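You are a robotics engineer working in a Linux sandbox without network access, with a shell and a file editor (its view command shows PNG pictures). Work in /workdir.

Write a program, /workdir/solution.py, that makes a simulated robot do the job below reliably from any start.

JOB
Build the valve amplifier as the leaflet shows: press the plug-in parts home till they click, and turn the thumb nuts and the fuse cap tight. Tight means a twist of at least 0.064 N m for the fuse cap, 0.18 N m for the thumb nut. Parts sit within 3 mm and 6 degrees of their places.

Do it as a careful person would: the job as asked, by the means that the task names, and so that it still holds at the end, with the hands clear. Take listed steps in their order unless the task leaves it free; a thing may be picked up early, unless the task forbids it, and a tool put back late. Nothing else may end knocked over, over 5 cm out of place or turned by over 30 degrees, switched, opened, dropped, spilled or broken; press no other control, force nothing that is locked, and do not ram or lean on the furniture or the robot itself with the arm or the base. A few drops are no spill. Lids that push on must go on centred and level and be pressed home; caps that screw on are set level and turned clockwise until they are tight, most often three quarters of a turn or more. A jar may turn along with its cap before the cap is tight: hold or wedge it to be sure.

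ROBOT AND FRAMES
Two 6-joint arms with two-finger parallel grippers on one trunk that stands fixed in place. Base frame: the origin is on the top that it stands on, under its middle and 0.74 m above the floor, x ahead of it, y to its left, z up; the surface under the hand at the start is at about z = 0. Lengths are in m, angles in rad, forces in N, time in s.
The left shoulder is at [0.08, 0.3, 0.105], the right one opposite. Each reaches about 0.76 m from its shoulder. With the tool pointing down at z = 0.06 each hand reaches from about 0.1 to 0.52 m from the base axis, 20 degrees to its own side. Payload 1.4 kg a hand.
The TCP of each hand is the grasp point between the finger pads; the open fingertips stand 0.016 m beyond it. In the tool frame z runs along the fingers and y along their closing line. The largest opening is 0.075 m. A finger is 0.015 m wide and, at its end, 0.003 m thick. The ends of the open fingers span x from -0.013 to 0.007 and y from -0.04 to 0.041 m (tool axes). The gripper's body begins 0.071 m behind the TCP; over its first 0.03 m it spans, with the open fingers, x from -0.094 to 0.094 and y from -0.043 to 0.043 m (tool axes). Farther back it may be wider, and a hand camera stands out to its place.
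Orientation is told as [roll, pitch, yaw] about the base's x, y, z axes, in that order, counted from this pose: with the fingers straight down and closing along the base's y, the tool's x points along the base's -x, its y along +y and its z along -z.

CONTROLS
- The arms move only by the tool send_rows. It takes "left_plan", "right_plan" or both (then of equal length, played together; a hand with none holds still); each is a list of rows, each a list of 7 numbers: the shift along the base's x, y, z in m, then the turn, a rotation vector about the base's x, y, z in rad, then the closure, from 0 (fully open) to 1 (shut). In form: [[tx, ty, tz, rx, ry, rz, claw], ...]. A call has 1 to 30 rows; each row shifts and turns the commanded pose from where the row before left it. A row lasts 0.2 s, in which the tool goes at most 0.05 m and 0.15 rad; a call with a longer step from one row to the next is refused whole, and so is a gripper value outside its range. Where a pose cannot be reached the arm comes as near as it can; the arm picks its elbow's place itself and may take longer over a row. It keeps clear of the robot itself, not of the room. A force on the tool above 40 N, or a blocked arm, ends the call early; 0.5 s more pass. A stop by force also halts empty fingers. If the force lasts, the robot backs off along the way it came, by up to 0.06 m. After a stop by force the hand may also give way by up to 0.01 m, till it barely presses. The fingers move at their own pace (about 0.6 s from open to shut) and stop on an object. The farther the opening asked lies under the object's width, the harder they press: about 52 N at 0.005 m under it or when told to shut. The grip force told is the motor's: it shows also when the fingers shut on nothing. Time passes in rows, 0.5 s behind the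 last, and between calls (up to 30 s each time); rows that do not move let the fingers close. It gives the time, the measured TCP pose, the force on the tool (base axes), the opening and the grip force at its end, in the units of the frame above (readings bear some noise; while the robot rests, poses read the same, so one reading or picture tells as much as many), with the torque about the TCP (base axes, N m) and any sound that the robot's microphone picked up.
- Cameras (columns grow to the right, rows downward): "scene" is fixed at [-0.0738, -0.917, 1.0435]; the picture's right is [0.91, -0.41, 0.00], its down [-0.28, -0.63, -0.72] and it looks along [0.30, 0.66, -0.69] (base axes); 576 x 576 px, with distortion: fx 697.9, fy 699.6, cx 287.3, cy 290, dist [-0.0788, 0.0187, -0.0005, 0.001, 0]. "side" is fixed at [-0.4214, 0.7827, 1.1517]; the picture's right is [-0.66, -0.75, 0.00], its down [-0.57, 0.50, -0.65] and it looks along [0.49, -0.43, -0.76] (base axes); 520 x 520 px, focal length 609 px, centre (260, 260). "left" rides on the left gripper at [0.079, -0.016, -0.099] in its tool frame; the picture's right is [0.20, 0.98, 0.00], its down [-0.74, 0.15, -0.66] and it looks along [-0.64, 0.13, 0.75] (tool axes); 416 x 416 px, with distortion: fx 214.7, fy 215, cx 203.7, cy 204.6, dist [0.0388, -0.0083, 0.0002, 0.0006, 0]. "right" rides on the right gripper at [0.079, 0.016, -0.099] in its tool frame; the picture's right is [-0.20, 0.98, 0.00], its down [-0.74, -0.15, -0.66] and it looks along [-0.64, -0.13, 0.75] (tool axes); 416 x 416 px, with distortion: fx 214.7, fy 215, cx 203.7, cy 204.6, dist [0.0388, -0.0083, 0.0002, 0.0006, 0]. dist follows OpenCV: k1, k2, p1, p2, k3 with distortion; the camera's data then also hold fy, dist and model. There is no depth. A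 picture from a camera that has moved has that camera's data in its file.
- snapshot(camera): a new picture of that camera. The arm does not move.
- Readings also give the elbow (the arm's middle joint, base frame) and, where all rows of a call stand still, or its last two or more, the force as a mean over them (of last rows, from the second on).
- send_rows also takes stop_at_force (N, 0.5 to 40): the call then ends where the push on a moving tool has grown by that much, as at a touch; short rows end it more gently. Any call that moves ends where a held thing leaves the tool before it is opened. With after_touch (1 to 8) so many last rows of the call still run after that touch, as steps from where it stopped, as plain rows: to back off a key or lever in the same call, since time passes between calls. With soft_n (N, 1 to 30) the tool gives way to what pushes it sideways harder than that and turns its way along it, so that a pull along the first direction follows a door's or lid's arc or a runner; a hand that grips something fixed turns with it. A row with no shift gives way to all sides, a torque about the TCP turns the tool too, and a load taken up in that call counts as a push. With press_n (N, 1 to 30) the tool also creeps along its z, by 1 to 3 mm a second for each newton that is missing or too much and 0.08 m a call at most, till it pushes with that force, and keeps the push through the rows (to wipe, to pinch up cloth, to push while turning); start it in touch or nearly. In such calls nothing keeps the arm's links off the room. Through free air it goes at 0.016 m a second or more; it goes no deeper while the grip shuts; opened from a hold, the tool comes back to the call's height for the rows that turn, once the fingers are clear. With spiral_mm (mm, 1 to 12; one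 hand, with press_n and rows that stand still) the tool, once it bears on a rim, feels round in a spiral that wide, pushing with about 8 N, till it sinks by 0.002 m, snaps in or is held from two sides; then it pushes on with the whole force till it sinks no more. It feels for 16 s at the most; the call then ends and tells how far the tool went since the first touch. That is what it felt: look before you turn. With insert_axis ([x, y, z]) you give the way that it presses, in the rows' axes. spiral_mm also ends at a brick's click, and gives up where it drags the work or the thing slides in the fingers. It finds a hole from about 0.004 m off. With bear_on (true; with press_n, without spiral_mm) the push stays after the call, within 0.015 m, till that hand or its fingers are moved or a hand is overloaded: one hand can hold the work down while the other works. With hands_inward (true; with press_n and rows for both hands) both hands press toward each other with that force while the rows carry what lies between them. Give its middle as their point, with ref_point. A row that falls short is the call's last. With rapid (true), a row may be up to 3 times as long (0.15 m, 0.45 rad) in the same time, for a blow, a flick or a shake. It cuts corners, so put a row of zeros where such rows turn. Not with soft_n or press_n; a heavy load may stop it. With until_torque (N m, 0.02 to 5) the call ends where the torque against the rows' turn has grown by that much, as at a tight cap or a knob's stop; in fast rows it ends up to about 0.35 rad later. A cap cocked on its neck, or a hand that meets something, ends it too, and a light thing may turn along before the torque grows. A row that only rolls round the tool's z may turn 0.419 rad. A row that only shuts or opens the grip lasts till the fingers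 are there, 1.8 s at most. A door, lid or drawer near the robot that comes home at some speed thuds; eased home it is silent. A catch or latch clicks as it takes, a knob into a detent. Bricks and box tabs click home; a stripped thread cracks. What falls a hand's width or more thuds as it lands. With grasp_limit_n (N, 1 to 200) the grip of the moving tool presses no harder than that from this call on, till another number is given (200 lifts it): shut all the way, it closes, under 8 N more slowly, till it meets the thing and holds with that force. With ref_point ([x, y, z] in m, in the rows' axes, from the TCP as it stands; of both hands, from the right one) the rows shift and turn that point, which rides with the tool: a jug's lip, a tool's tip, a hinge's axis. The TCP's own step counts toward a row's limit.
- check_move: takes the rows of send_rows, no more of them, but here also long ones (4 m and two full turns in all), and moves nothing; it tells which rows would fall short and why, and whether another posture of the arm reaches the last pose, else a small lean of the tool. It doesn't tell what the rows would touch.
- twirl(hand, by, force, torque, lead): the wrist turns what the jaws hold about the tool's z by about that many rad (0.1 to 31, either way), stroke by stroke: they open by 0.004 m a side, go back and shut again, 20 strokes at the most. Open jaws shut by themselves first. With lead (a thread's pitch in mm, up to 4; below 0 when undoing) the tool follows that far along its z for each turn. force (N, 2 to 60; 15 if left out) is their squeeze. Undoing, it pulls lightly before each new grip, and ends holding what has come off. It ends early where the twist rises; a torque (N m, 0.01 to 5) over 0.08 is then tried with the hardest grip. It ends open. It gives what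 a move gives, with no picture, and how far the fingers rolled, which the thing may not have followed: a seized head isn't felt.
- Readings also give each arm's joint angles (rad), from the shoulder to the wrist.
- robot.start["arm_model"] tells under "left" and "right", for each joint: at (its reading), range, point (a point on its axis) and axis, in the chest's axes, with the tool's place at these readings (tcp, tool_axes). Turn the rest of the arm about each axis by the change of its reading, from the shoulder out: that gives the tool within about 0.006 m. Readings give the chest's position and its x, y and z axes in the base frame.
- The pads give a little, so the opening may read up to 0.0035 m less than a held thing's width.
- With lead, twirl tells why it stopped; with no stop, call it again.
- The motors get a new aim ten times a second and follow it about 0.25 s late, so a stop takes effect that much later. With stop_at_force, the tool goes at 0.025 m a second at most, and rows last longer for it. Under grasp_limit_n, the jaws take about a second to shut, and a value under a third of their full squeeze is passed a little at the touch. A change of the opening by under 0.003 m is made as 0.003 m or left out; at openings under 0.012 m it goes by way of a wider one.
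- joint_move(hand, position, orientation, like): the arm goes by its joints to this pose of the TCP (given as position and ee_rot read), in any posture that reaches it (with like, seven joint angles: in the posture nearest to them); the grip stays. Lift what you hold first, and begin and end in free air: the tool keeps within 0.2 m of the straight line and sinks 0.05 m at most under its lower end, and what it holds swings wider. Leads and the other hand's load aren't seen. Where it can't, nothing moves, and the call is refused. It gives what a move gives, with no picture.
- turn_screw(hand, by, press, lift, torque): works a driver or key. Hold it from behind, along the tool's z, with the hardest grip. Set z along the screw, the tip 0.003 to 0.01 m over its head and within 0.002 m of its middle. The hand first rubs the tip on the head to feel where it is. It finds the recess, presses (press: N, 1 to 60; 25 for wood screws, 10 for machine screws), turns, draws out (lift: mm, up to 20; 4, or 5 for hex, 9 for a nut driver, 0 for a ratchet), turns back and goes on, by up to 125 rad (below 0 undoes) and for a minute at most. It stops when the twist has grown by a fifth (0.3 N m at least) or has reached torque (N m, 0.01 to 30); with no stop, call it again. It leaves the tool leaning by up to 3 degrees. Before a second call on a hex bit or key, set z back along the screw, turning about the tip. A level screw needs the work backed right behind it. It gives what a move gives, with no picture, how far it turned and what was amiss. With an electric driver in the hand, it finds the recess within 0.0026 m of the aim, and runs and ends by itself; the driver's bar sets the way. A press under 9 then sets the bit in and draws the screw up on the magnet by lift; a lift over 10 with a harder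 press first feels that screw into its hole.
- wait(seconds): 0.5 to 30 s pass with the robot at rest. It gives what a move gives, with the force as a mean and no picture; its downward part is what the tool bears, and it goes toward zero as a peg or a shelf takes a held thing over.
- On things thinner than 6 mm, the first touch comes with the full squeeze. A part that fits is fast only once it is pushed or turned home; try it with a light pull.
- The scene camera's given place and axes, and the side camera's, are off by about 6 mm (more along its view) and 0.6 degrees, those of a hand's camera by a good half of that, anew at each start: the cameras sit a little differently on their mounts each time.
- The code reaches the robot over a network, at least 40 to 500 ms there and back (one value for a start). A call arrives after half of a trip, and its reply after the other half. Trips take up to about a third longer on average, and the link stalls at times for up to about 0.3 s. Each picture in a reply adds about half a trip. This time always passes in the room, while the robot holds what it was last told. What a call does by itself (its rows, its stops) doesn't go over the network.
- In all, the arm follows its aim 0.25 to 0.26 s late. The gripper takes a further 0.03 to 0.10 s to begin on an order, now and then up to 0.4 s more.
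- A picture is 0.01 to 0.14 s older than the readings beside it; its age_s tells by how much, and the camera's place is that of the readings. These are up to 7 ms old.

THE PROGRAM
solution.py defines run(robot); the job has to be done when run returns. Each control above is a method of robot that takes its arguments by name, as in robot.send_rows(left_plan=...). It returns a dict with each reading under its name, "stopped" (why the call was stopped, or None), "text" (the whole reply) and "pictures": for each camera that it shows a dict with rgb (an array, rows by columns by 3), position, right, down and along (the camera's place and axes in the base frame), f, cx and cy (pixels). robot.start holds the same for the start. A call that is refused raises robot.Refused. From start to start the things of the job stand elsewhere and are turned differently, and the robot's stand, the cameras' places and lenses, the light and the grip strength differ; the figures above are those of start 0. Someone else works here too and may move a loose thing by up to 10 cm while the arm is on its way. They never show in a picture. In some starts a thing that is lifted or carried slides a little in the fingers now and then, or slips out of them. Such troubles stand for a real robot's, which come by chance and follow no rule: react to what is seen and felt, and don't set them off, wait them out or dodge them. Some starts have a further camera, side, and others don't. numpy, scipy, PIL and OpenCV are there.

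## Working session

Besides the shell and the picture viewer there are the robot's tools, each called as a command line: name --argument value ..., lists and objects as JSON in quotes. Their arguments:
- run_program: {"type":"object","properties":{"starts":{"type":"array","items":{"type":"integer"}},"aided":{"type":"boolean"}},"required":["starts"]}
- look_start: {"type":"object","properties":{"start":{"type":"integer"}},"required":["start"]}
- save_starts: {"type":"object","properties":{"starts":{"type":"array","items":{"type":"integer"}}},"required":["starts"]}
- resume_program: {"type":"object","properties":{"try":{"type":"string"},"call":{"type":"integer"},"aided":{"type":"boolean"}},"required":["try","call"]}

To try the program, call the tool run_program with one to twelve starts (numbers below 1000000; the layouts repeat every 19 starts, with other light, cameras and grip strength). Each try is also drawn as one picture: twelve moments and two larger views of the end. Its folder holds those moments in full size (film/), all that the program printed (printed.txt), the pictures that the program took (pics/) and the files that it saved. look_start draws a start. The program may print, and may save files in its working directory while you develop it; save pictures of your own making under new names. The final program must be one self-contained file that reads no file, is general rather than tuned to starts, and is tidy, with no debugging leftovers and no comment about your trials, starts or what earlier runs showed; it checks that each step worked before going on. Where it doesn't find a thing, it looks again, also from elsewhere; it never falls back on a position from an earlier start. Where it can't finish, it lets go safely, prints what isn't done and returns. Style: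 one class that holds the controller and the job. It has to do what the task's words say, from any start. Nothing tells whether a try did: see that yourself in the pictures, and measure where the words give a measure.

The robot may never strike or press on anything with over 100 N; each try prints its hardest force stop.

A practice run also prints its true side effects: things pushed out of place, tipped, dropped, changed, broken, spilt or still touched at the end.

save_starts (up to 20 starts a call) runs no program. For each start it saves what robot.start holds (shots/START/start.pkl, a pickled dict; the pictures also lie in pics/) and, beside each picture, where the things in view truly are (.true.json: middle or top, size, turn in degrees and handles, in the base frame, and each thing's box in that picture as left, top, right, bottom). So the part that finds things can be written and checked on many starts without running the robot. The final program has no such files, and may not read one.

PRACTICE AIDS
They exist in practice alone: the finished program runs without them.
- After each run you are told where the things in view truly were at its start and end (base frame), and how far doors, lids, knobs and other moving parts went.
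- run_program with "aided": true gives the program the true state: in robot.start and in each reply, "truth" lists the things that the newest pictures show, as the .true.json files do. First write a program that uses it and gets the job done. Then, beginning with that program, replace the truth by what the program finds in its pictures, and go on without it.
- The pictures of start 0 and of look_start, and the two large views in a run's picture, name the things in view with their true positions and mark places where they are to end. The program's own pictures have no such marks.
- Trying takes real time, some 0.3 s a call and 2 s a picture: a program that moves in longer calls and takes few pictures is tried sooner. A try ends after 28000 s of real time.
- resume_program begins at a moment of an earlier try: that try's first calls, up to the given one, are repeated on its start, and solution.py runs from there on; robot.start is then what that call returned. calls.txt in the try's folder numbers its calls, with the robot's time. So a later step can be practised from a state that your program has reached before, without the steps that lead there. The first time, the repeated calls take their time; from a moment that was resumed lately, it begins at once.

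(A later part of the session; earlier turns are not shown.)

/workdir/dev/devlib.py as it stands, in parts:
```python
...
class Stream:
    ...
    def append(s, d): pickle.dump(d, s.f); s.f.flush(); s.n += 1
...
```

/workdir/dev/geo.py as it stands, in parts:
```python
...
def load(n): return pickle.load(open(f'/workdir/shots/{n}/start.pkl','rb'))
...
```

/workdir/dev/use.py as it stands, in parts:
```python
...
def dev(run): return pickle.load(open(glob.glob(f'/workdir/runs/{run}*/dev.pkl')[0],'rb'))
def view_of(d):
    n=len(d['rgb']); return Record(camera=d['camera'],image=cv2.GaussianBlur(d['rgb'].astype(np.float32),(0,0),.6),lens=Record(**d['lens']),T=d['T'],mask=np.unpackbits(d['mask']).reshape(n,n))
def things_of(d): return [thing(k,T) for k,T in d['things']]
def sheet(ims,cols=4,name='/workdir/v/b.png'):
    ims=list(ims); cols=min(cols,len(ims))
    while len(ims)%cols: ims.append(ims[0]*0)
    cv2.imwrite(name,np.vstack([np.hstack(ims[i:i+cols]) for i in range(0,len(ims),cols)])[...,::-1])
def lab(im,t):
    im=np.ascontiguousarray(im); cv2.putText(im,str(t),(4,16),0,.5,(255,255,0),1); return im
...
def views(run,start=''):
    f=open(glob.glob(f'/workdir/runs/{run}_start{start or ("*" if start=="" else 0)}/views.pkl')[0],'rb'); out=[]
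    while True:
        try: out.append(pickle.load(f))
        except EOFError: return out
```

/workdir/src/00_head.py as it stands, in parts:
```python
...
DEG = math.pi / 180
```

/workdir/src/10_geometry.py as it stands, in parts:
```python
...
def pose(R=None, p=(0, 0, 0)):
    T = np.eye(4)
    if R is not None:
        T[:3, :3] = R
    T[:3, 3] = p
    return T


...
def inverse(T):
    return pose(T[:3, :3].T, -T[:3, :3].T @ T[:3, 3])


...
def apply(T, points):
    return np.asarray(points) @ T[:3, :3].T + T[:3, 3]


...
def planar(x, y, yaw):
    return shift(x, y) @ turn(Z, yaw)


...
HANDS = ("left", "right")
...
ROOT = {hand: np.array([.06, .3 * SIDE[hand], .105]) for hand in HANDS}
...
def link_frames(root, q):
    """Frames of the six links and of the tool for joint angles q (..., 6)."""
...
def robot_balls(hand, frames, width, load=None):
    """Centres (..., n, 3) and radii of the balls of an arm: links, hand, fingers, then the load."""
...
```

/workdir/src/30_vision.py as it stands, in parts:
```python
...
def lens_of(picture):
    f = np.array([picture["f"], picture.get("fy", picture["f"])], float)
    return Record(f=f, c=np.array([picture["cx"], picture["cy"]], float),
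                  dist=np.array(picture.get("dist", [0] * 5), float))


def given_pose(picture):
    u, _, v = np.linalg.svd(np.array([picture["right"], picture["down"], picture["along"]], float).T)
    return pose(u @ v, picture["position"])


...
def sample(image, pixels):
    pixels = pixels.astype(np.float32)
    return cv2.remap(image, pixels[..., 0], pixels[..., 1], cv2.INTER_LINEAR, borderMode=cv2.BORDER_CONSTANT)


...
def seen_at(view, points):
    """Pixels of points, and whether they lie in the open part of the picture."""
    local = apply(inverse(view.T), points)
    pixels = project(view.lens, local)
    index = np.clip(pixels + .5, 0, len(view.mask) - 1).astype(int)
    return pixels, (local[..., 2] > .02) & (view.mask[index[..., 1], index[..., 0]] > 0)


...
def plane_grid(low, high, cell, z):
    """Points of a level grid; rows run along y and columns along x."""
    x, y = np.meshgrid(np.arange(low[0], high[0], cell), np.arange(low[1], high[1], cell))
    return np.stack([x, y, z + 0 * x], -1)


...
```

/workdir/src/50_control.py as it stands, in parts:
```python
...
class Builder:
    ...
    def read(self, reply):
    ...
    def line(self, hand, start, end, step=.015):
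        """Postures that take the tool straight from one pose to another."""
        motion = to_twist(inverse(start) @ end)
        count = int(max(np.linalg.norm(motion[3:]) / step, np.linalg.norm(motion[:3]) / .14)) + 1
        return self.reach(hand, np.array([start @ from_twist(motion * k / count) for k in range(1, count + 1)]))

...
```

View /workdir/v/b.png

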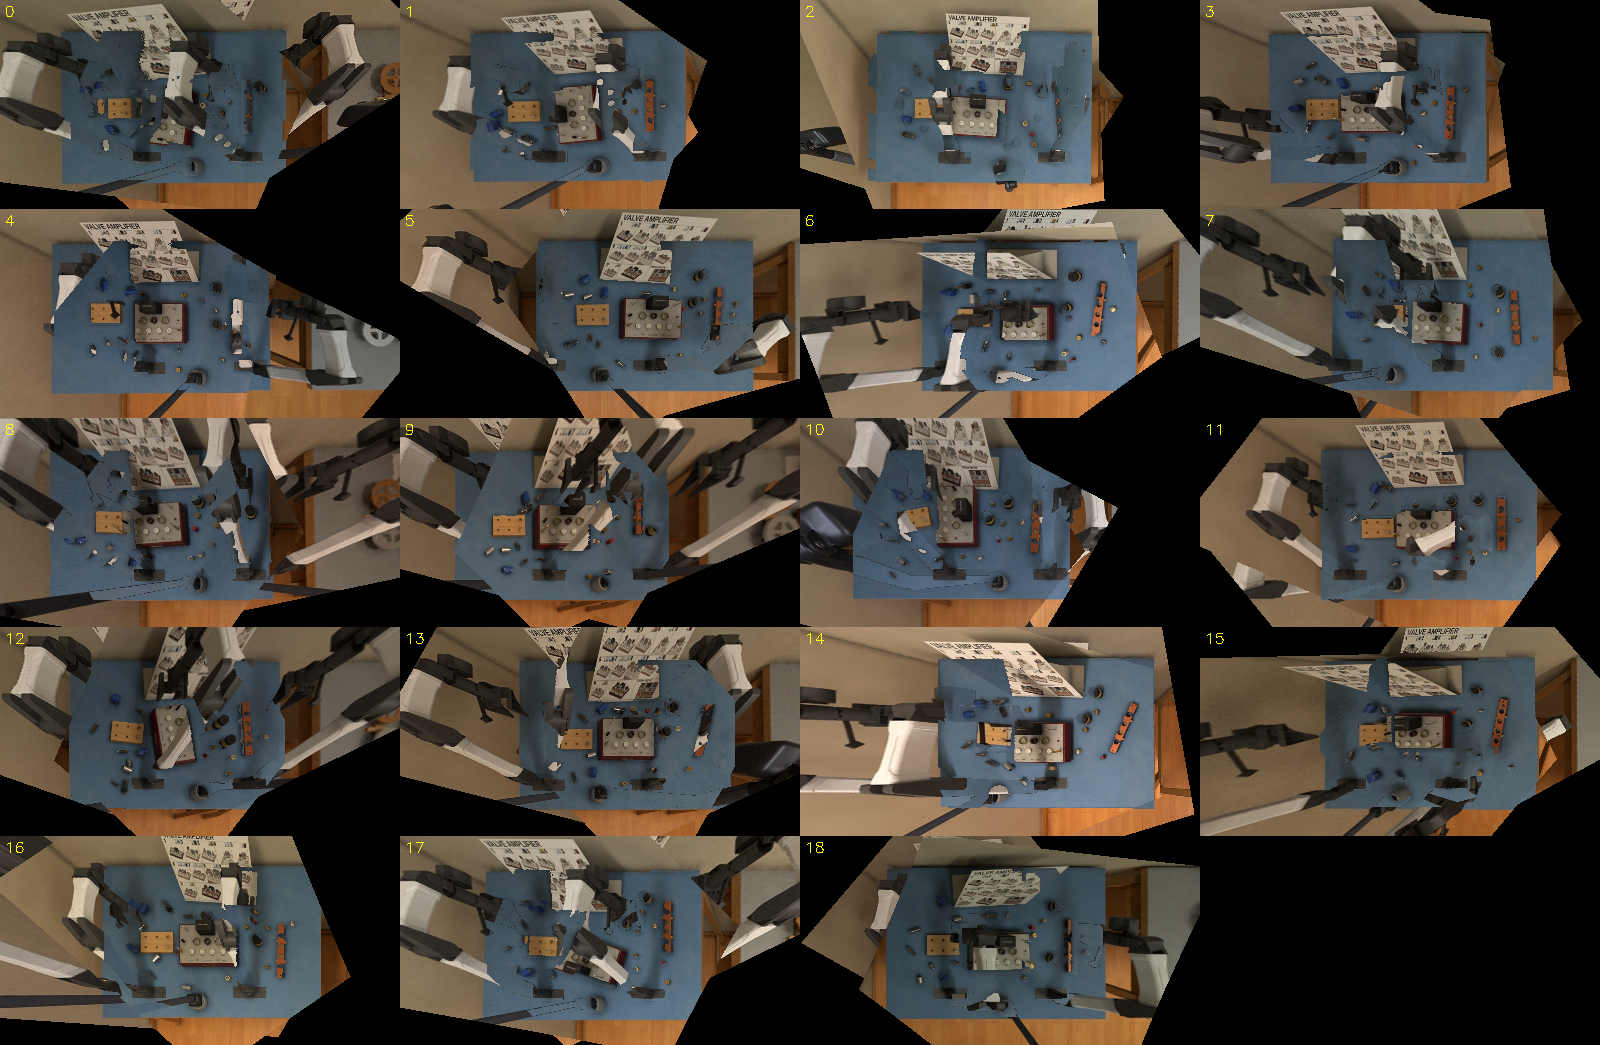

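```bash
cd /workdir; cat > /tmp/a.py <<'E'
exec(open('/workdir/dev/use.py').read())
for s,e in ((24,.38),(25,.475),(26,.39)):
    L=pickle.load(open(f'/workdir/runs/021_start{s}/dev.pkl','rb'))['lags']
    for l in L:
        if l['hand']=='left':
            c,r=robot_balls('left',link_frames(pose(None,ROOT['left']),l['m1']),.075); k=(c[:,1]+r).argmax()
            if not l['done'] or (c[:,1]+r).max()-e>.1: print(s,l['n'],l['done'],'beyond edge %.3f'%((c[:,1]+r).max()-e),k,c[k]*1e3,l['m1']/DEG)
# wall foot on the floor in pictures
ims=[]
for s,c in ((2,'scene'),(10,'scene'),(14,'scene'),(15,'scene'),(8,'scene'),(0,'scene')):
    d=pickle.load(open(f'/workdir/shots/{s}/start.pkl','rb')); p=d['pictures'][c]; v=Record(image=p['rgb'].astype(np.float32),lens=lens_of(p),T=given_pose(p),mask=np.pad(np.ones((len(p['rgb'])-2,)*2,np.uint8),1))
    e={2:.78,10:.88,14:.375,15:.475,8:.88,0:.78}[s]
    g=plane_grid((-1.,e-.4),(1.,e+.6),.004,-.74); px,sh=seen_at(v,g); im=(sample(v.image,px)*sh[...,None]).astype(np.uint8)
    for k in range(5): cv2.line(im,(0,100+25*k),(40,100+25*k),(0,255,0),1)
    ims.append(lab(im[::-1],s))
sheet(ims,3)
E
python3 /tmp/a.py
```

```text
24 1 True beyond edge 0.117 68 [285.7 483.3 387. ] [ 29.  -20.   88.7  69.3   0.2   0.4]
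24 24 True beyond edge 0.112 68 [275.7 478.9 384.6] [ 27.9 -21.3  89.4  69.7   1.5  -6.2]
24 52 True beyond edge 0.194 17 [342.6 532.3 313.2] [  39.4    4.9   96.5   71.   -39.4 -107.4]
24 54 False beyond edge 0.194 17 [334.4 531.9 316.4] [  40.2    3.8   96.8   72.8  -37.6 -105.2]
25 54 True beyond edge 0.135 101 [309.1 596.9 205.5] [  50.7   -9.8  125.5   18.7  -26.4 -105.1]
25 56 True beyond edge 0.131 101 [150.2 592.8 310.3] [ 72.4 -14.9  95.3  79.2   1.2 -53.9]
25 58 True beyond edge 0.190 101 [125.  651.3 272.7] [ 79.9  -7.4  98.8  67.2   2.1 -47.9]
25 60 False beyond edge 0.195 17 [164.6 627.9 339. ] [ 72.3  -0.1  96.7  72.9 -14.2 -56. ]
26 1 True beyond edge 0.105 68 [287.5 481.9 386.7] [ 28.7 -20.   88.8  69.1   0.    0.4]
26 24 True beyond edge 0.110 68 [287.  486.5 393.2] [ 28.5 -20.   88.7  66.3   1.5  -3.8]
26 50 True beyond edge 0.161 17 [275.7 509.4 310.8] [  44.1   -9.9  111.8   68.2  -39.7 -101.4]
26 52 True beyond edge 0.127 17 [313.7 475.2 250.5] [ 34.6  -4.1 117.2  69.7 -47.9 -76.6]
26 54 False beyond edge 0.186 17 [260.1 533.7 274.6] [ 49.4  -6.1 114.6  69.7 -37.6 -76.3]
```

View /workdir/v/b.png

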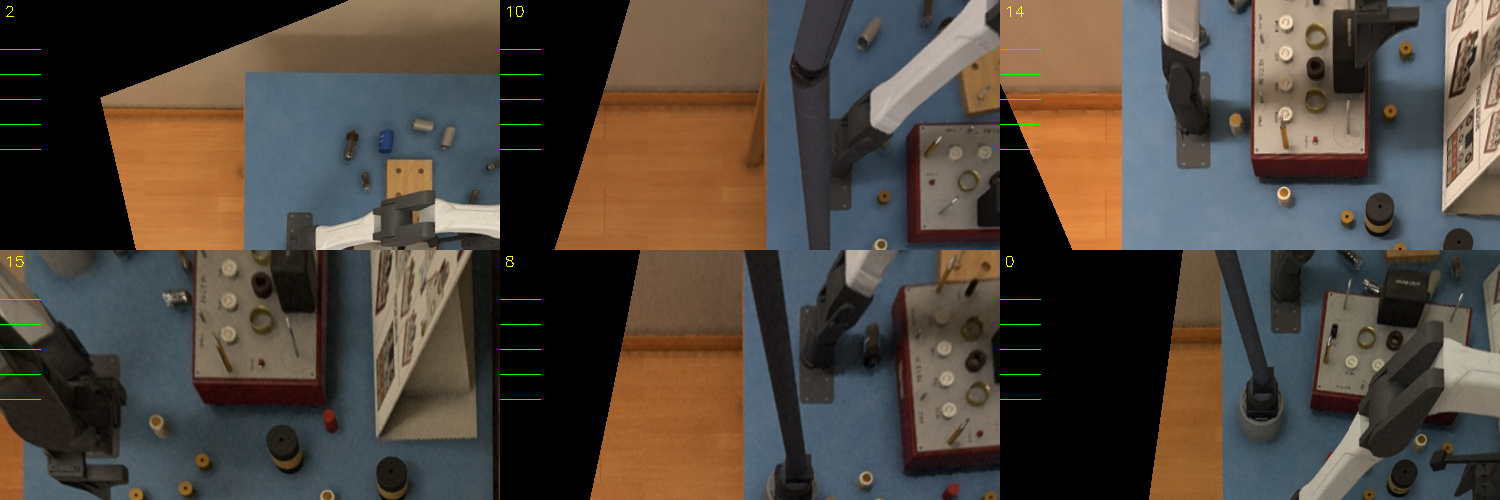

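```bash
cd /workdir; cat > /tmp/a.py <<'E'
exec(open('/workdir/dev/use.py').read())
def fixed(s,c):
    p=pickle.load(open(f'/workdir/shots/{s}/start.pkl','rb'))['pictures'][c]
    return Record(rgb=p['rgb'],image=p['rgb'].astype(np.float32),lens=lens_of(p),T=given_pose(p),mask=np.pad(np.ones((len(p['rgb'])-2,)*2,np.uint8),1))
def table_of(v):
    g=plane_grid((-.08,-1.05),(.8,1.05),.01,0); px,sh=seen_at(v,g); im=sample(v.image,px)
    w=(sh*((im[...,2]>1.1*im[...,0])-.3)).sum(1); sc=np.convolve(w,np.ones(130),'valid'); return g[sc.argmax(),0,1]+.645
ims=[]
for s in range(19):
    vs=[fixed(s,c) for c in ('scene','side')]; y=[table_of(v) for v in vs]; print(s,np.round(y,3).tolist())
    if s in (2,5,6,11,13,14,15,18):
        v=vs[0]; im=v.rgb.copy(); y0=y[0]
        C=np.array([(.55,y0-.21,0),(.55,y0+.21,0),(.70,y0+.21,.26),(.70,y0-.21,.26)]); px=seen_at(v,C)[0]
        c=px.mean(0); k=1.5; M=np.array([[k,0,200-k*c[0]],[0,k,200-k*c[1]]]); im=cv2.warpAffine(im,M,(400,400),flags=cv2.INTER_CUBIC)
        cv2.polylines(im,[(px@M[:,:2].T+M[:,2]).astype(np.int32)],True,(0,255,0),1); ims.append(lab(im,s))
sheet(ims,4)
E
python3 /tmp/a.py
```

```text
0 [0.155, 0.135]
1 [0.105, 0.125]
2 [0.095, 0.135]
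3 [0.125, 0.125]
4 [0.235, 0.225]
5 [-0.265, -0.285]
6 [-0.185, -0.175]
7 [-0.265, -0.265]
8 [0.235, 0.225]
9 [0.255, 0.215]
10 [0.225, 0.225]
11 [-0.185, -0.185]
12 [0.165, 0.125]
13 [-0.095, -0.175]
14 [-0.295, -0.275]
15 [-0.215, -0.165]
16 [-0.075, -0.075]
17 [0.035, 0.045]
18 [0.015, 0.015]
```

View /workdir/v/b.png

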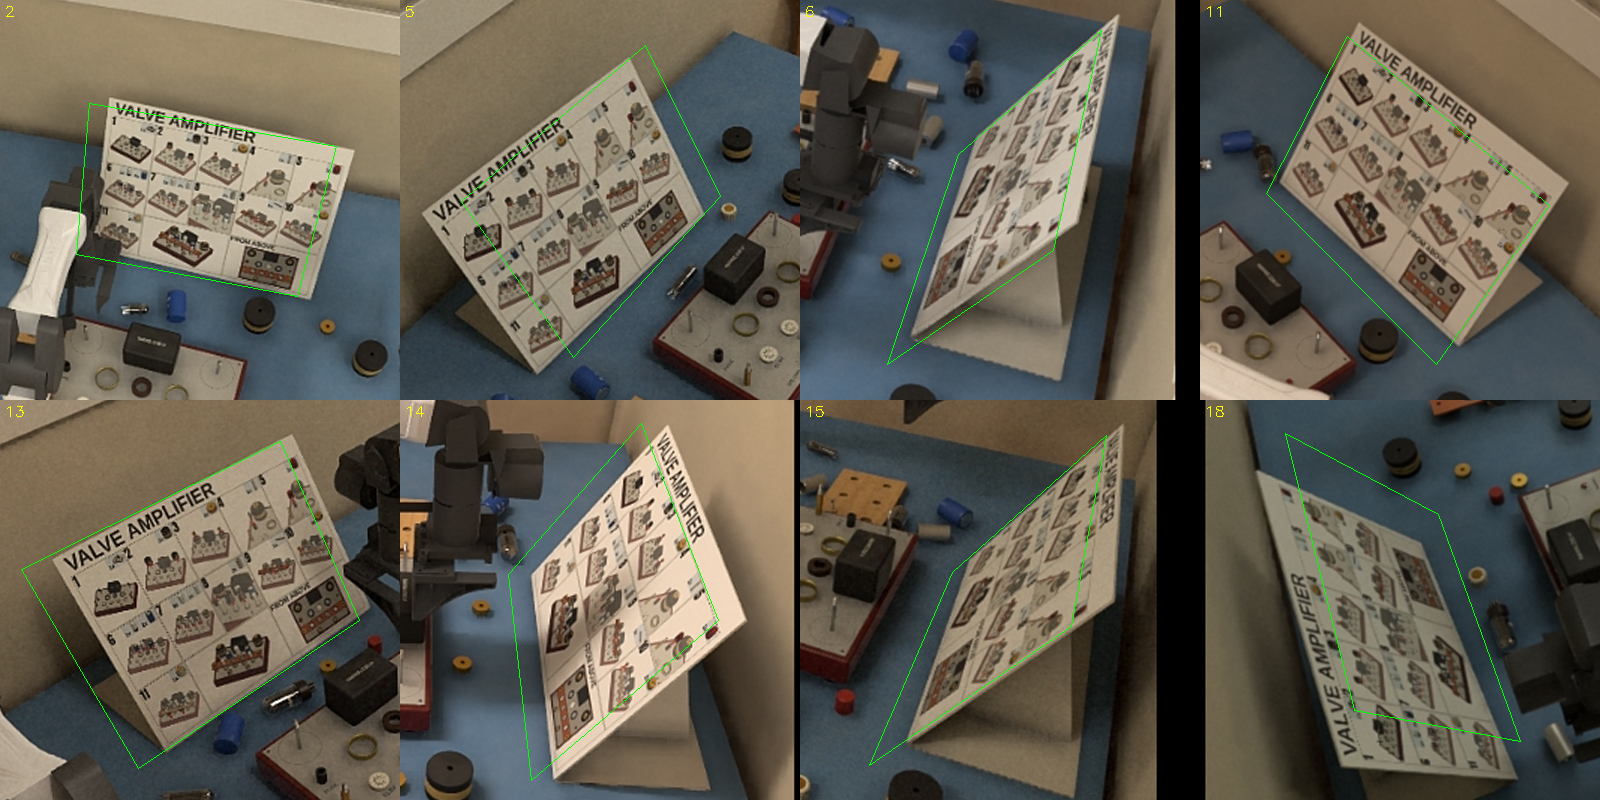

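```bash
cd /workdir; cat > /tmp/a.py <<'E'
exec(open('/workdir/dev/use.py').read())
V=[d for d in views('021',19) if d['tag']=='survey']
sheet([lab(d['rgb'].copy(),d['n']) for d in V[:6]+V[-16:-10]],4)
E
python3 /tmp/a.py
```

```text
(no output)
```

View /workdir/v/b.png

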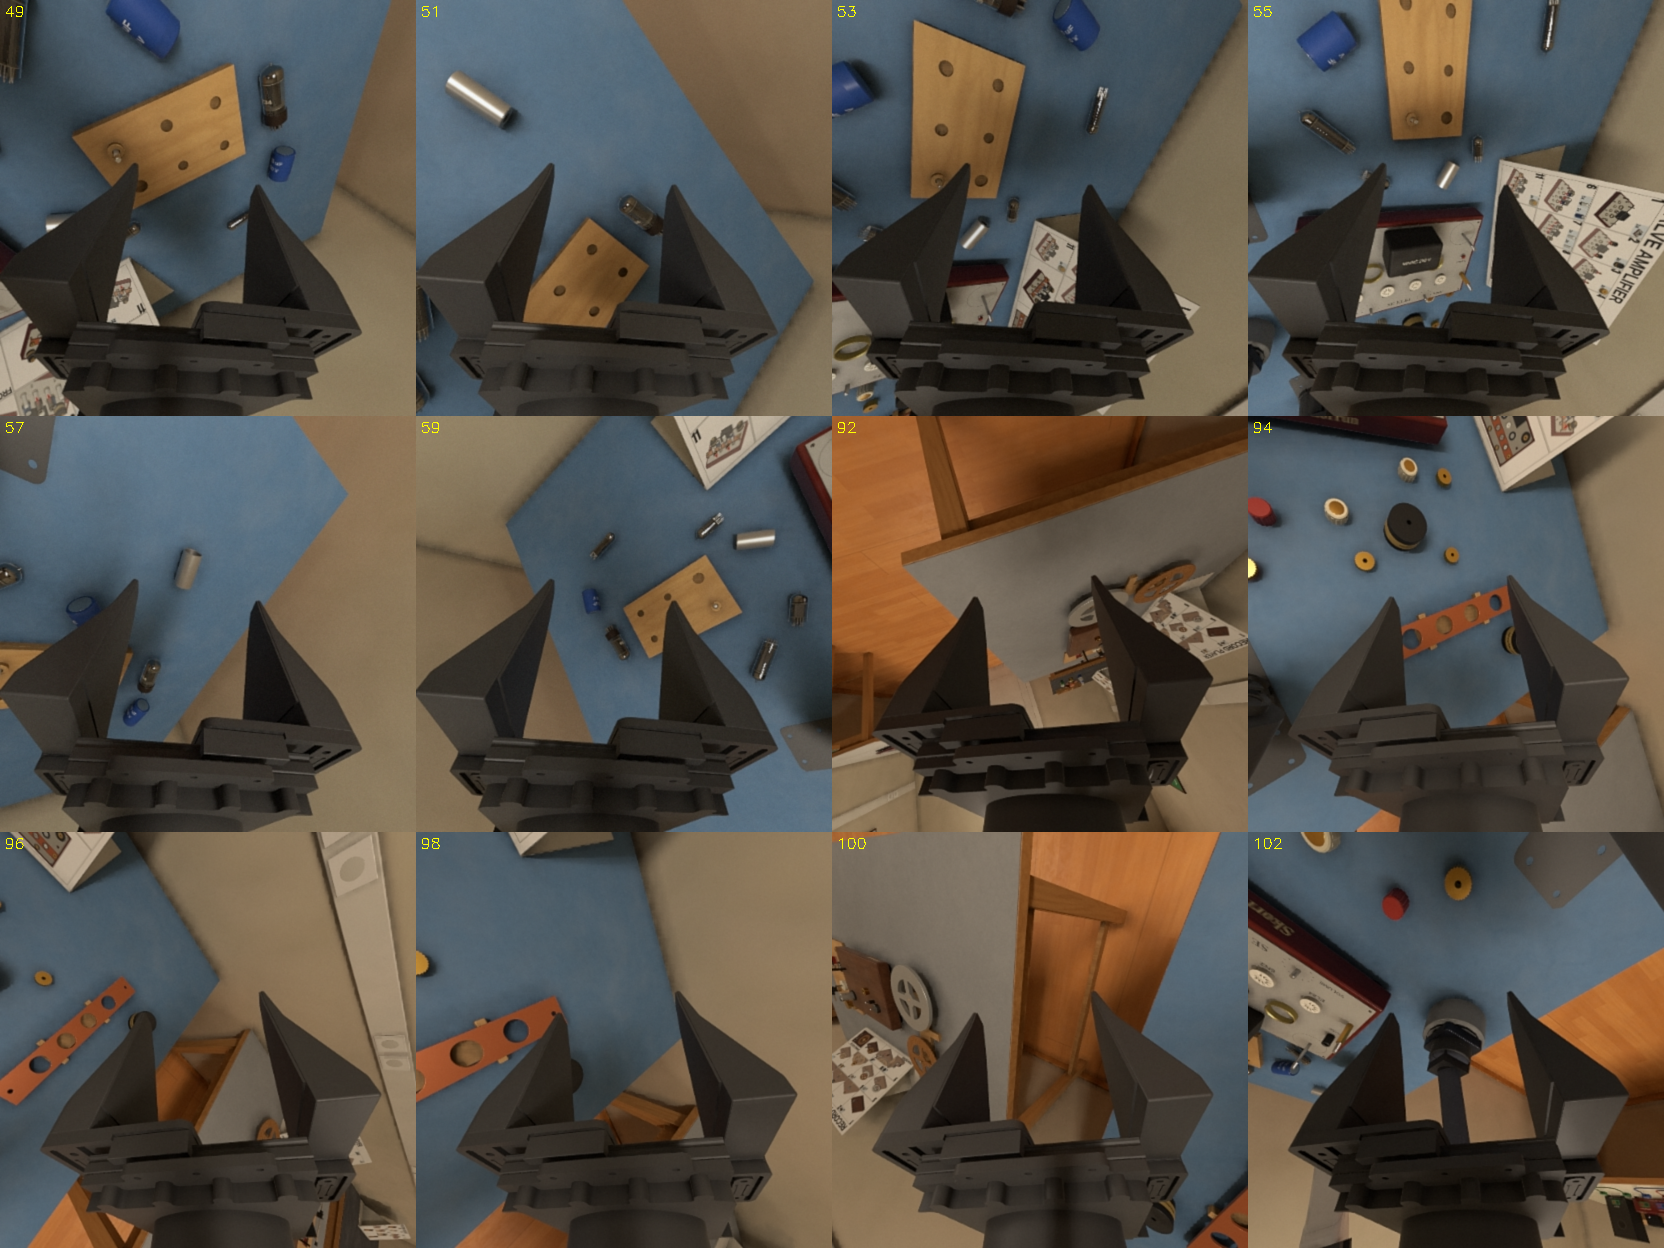

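```bash
cd /workdir; cat > /tmp/a.py <<'E'
exec(open('/workdir/dev/use.py').read())
V=dev('015')['views']; print([(i,d['tag']) for i,d in enumerate(V)])
sheet([lab(d['rgb'][:300,58:358].copy(),f"{i} {d['tag']}") for i,d in enumerate(V)],6)
E
python3 /tmp/a.py; cat dev/x7.py | head -32
```

```text
[(0, 'can'), (1, 'input valve'), (2, 'output valve'), (3, 'output valve'), (4, 'output valve'), (5, 'can'), (6, 'can'), (7, 'can'), (8, 'rectifier'), (9, 'rectifier'), (10, 'rectifier'), (11, 'output valve'), (12, 'capacitor'), (13, 'capacitor'), (14, 'capacitor'), (15, 'input valve'), (16, 'input valve'), (17, 'input valve'), (18, 'guard'), (19, 'guard'), (20, 'guard'), (21, 'knob'), (22, 'knob'), (23, 'knob'), (24, 'nut'), (25, 'nut'), (26, 'nut'), (27, 'transformer'), (28, 'transformer'), (29, 'transformer'), (30, 'fuse cap'), (31, 'fuse cap'), (32, 'fuse cap'), (33, 'nut'), (34, 'nut'), (35, 'nut')]
def all_truth(b,start):
    L=[]
    for f in ('scene','side','left','right'):
        try: tr=json.load(open(f'/workdir/shots/{start}/pics/000_{f}.true.json'))['things']
        except Exception: continue
        for t in tr:
            if not any(t['name']==u['name'] and np.linalg.norm(np.subtract(t['centre'],u['centre']))<.003 for u in L): L.append(t)
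    c=[t for t in L if 'chassis' in t['name']][0]; F=b.chassis.T@inverse(planar(*c['centre'][:2],c['yaw']*DEG)); b.F=F; out=[]
    for t in L:
        k=NAMES.get(t['name'],t['name'])
        if k not in SHAPES or k=='chassis': continue
        s=SHAPES[k]; T=pose(None,t['centre'])@turn(Z,t['yaw']*DEG)
        if t['tilt']>45: T=T@turn(Y,np.pi/2)
        out.append(thing(k,F@T@shift(*-s.middle)))
    return out
def job(b):
    S=16
    b.restore(f'/workdir/runs/006_start{S}/state_cal.pkl'); P=all_truth(b,S); b.things+=P; log([t.kind for t in P])
    b.things.append(thing('leaflet',shift(.58,-.07,0)@turn(Y,.4)))
    for h in HANDS:
        for it in sorted(P,key=lambda t:math.atan2(*(centre(t)-ROOT[h])[1::-1])):
            c=centre(it)
            if (c[1]>-.07)!=(h=='left'): continue
            b.tag=it.kind; top=c[2]*2 if it.kind!='fuse' else .04
            for a in (0,2.1,4.2):
                C=[pose(None,[c[0],c[1],top+.03])@turn(Z,a+d)@turn(Y,t*DEG)@shift(.025,0,0)@DOWN for t in (0,15,-15,30,-30) for d in (0,.3,-.3,.6,-.6)]
                q=b.reach(h,np.array(C)); g=b.clearance(h,q,b.surroundings(),OPEN,None,b.balls(OTHER[h])); ok=np.nonzero((g>.012)&(joint_margin(q)>.08))[0]
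                if not len(ok): continue
                try: b.travel(h,q[ok[0]],rest=2); b.look(h)
                except Trouble as e: log(e)
        b.travel(h,PARKED[h])
def run(robot): guarded(Dev(robot), job)
```

View /workdir/v/b.png

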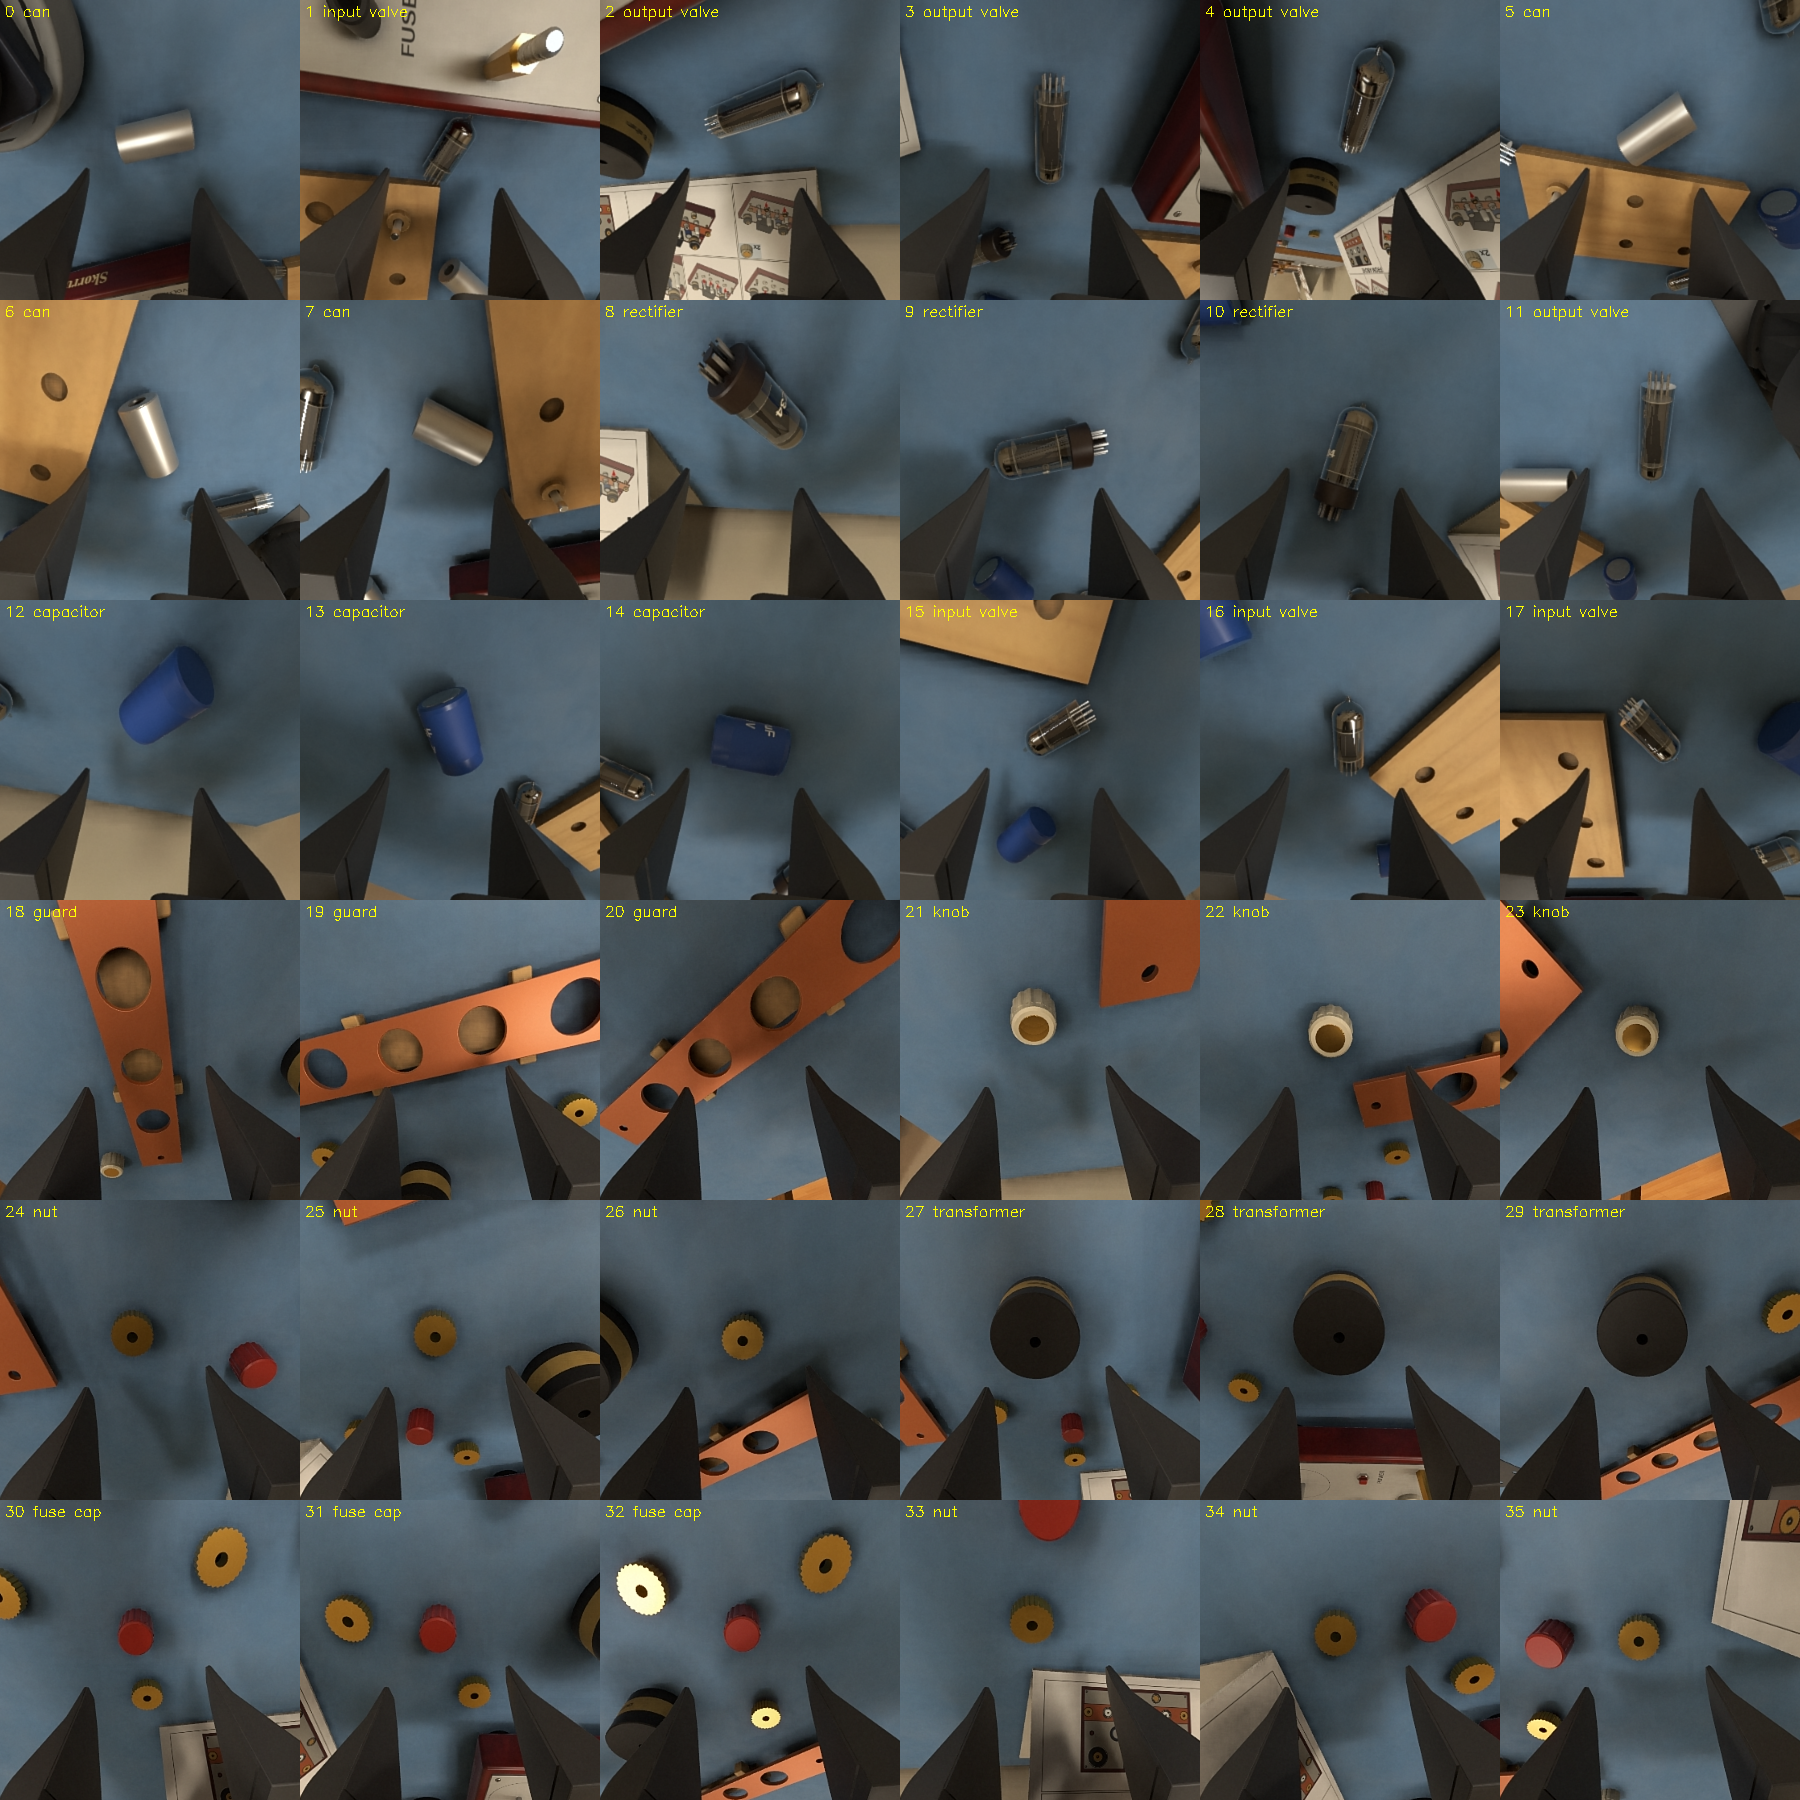

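```bash
cd /workdir; cat > /tmp/a.py <<'E'
exec(open('/workdir/dev/use.py').read())
ims=[]
for s in (19,20,21,22,23,27):
    V=[d for d in views('021',s) if d['camera'] in HANDS and d['tag']=='survey']; 
    tr=json.load(open(f'/workdir/shots/{s%19}/pics/000_scene.true.json'))['things']; ch=things_of(V[-1])[1]; c=tr[0]; F=ch.T@inverse(planar(*c['centre'][:2],c['yaw']*DEG))
    fz={19:(.319,.387),20:(.303,.382),21:(.32,.38),22:(.32,.38),23:(.354,.49),27:(.336,.464)}[s]; p=apply(F,[*fz,.018])
    g=plane_grid(p[:2]-[.1,.06],p[:2]+[.1,.19],.0005,.018); best=None
    for d in V:
        v=view_of(d); px,sh=seen_at(v,g); sc=sh[100:400,100:300].mean()**4/np.linalg.norm(v.T[:3,3]-p-[0,.06,0])**2
        if best is None or sc>best[0]: best=(sc,(sample(v.image,px)*sh[...,None]).astype(np.uint8))
    im=best[1]; cv2.drawMarker(im,(200,120),(0,255,0),0,10); ims.append(lab(im,s))
    m=[np.median(d['rgb'][(d['rgb'][...,2]>1.2*d['rgb'][...,0])&(view_of(d).mask>0)],0).astype(int).tolist() for d in V[:24:3]]; print(s,m)
sheet(ims,3)
E
python3 /tmp/a.py
```

```text
19 [[69, 86, 99], [73, 90, 103], [69, 85, 97], [78, 96, 111], [89, 109, 124], [67, 82, 92], [68, 81, 90], [-9223372036854775808, -9223372036854775808, -9223372036854775808]]
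20 [[59, 71, 79], [55, 67, 73], [73, 89, 99], [57, 69, 76], [59, 71, 79], [62, 74, 81], [76, 93, 105], [77, 94, 106]]
21 [[64, 77, 86], [68, 82, 92], [67, 81, 90], [59, 72, 81], [75, 91, 104], [64, 77, 87], [81, 97, 109], [62, 78, 89]]
22 [[63, 78, 90], [63, 80, 93], [68, 86, 100], [67, 85, 99], [50, 64, 74], [69, 88, 103], [87, 111, 130], [67, 86, 99]]
23 [[61, 70, 75], [60, 69, 74], [65, 75, 80], [66, 76, 81], [62, 72, 76], [62, 71, 76], [59, 69, 73], [68, 84, 94]]
27 [[69, 86, 101], [62, 78, 92], [73, 90, 107], [59, 73, 85], [61, 76, 89], [66, 82, 97], [80, 96, 107], [-9223372036854775808, -9223372036854775808, -9223372036854775808]]
numpy/_core/fromnumeric.py:3860: RuntimeWarning: Mean of empty slice.
  return _methods._mean(a, axis=axis, dtype=dtype,
numpy/_core/_methods.py:136: RuntimeWarning: invalid value encountered in divide
  ret = um.true_divide(
/tmp/a.py:12: RuntimeWarning: invalid value encountered in cast
  m=[np.median(d['rgb'][(d['rgb'][...,2]>1.2*d['rgb'][...,0])&(view_of(d).mask>0)],0).astype(int).tolist() for d in V[:24:3]]; print(s,m)
Traceback (most recent call last):
  File "/tmp/a.py", line 13, in <module>
    sheet(ims,3)
    ~~~~~^^^^^^^
  File "<string>", line 13, in sheet
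ValueError: all the input array dimensions except for the concatenation axis must match exactly, but along dimension 0, the array at index 0 has size 500 and the array at index 2 has size 501
```

View /workdir/v/b.png

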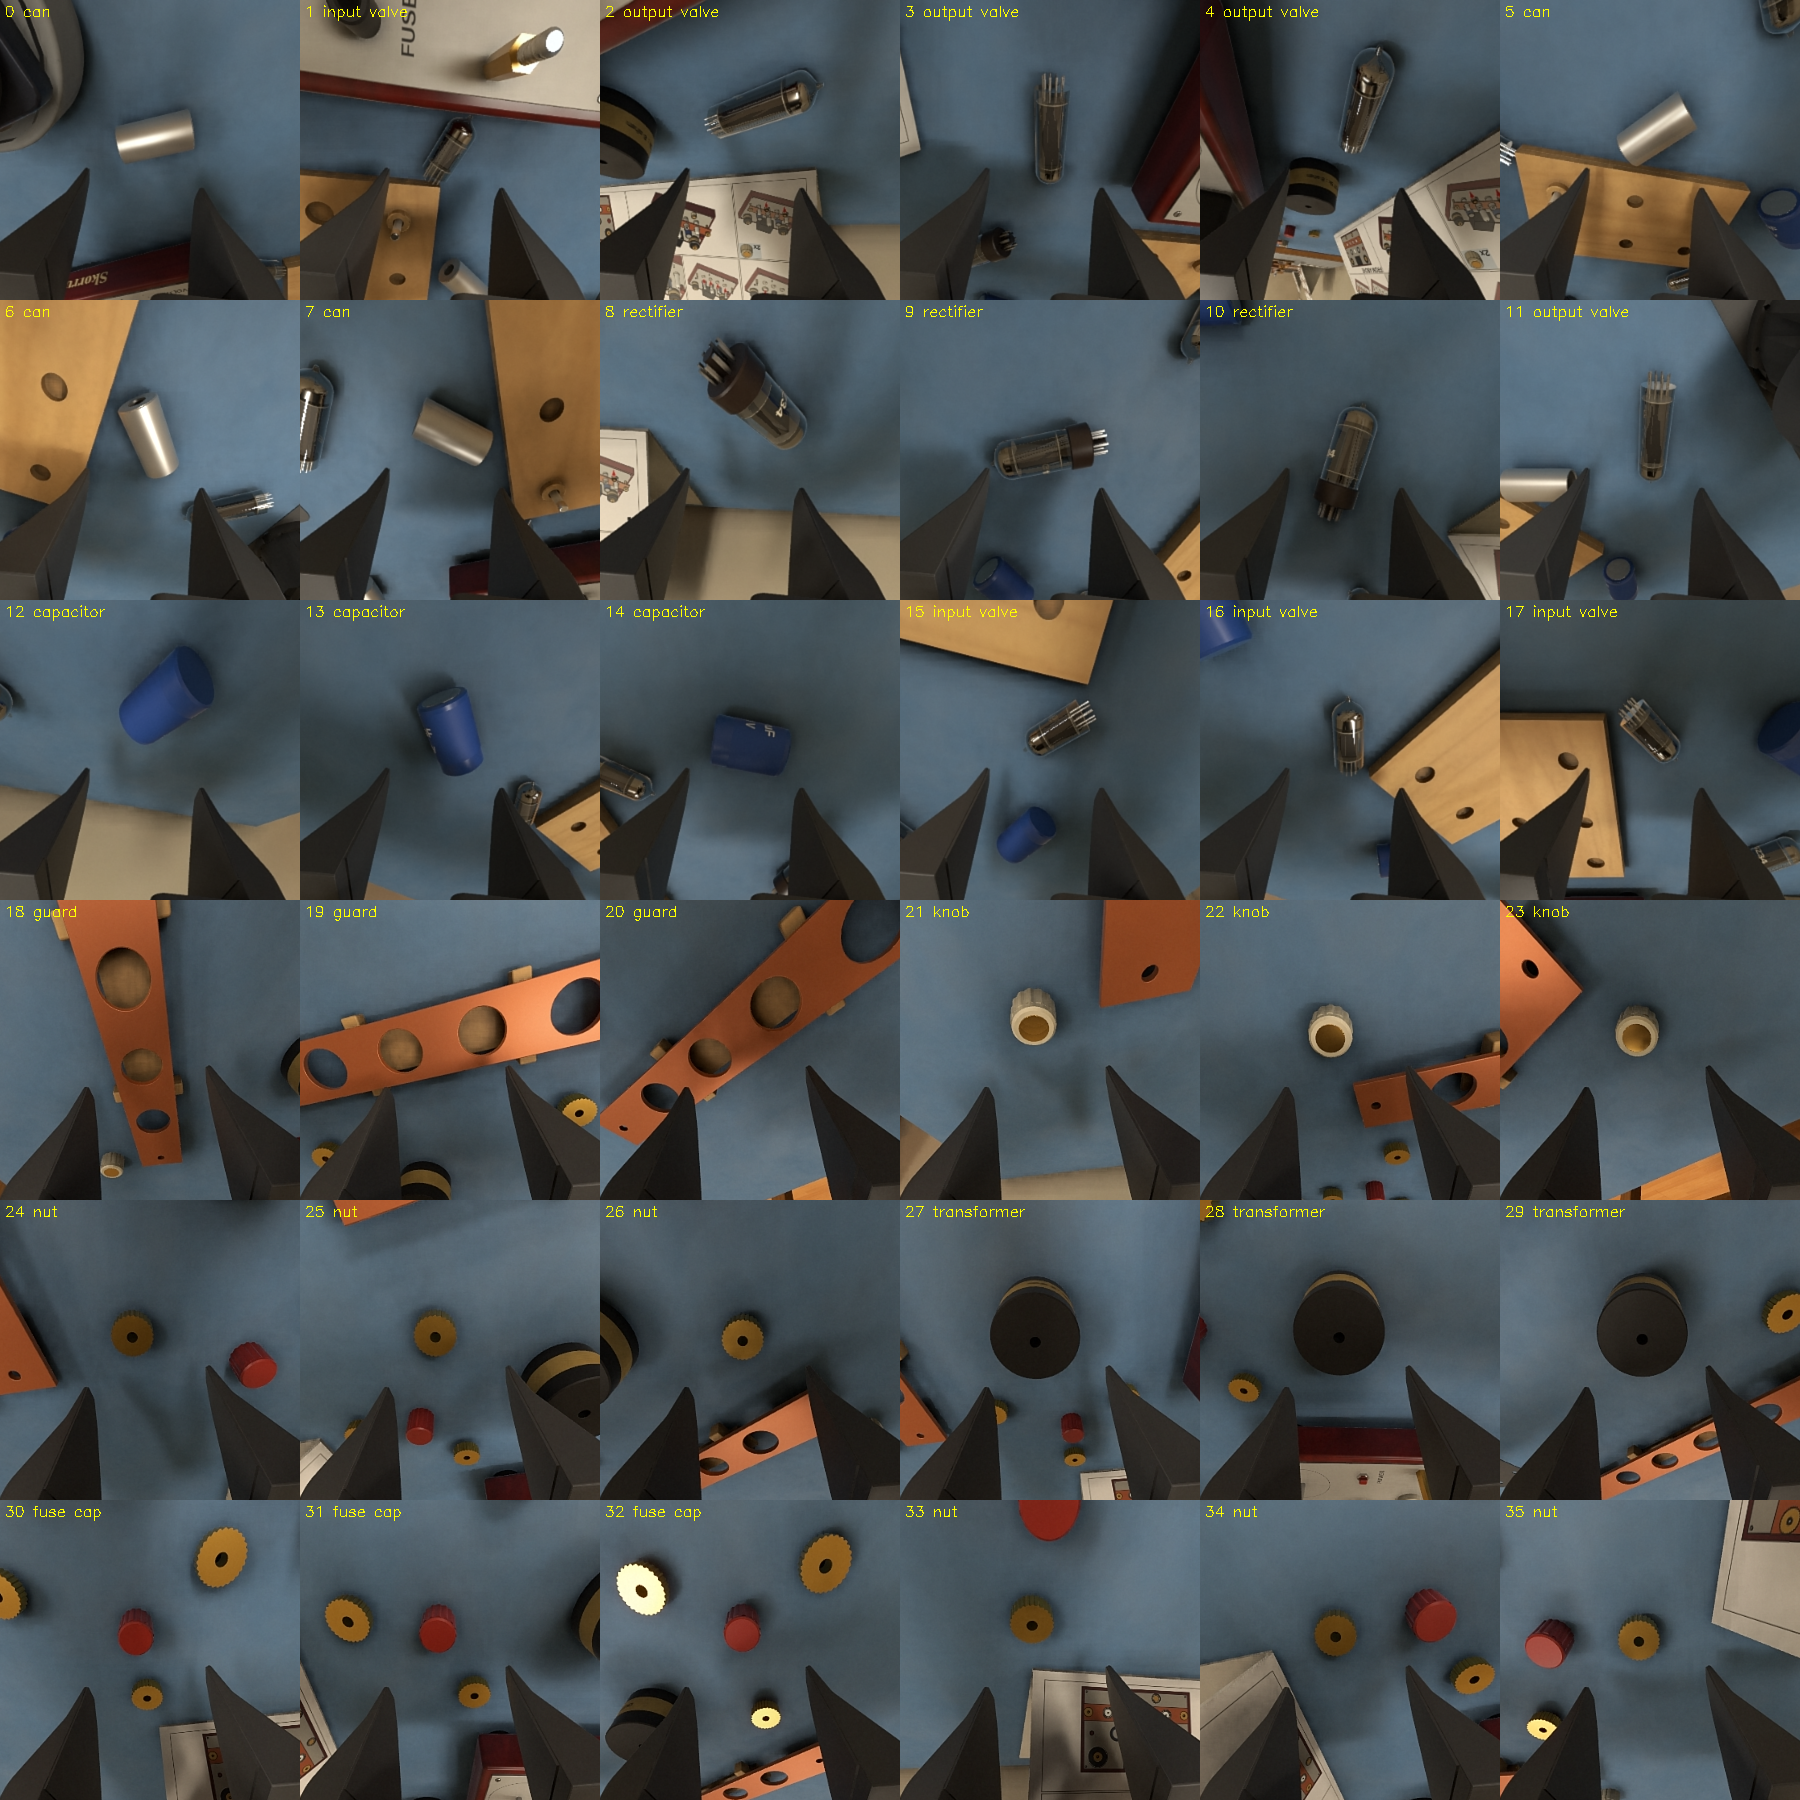

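```bash
cd /workdir; sed -i 's/im=best\[1\];/im=best[1][:500,:400].copy();/; /np.median/d' /tmp/a.py; python3 /tmp/a.py && echo ok
```

```text
ok
```

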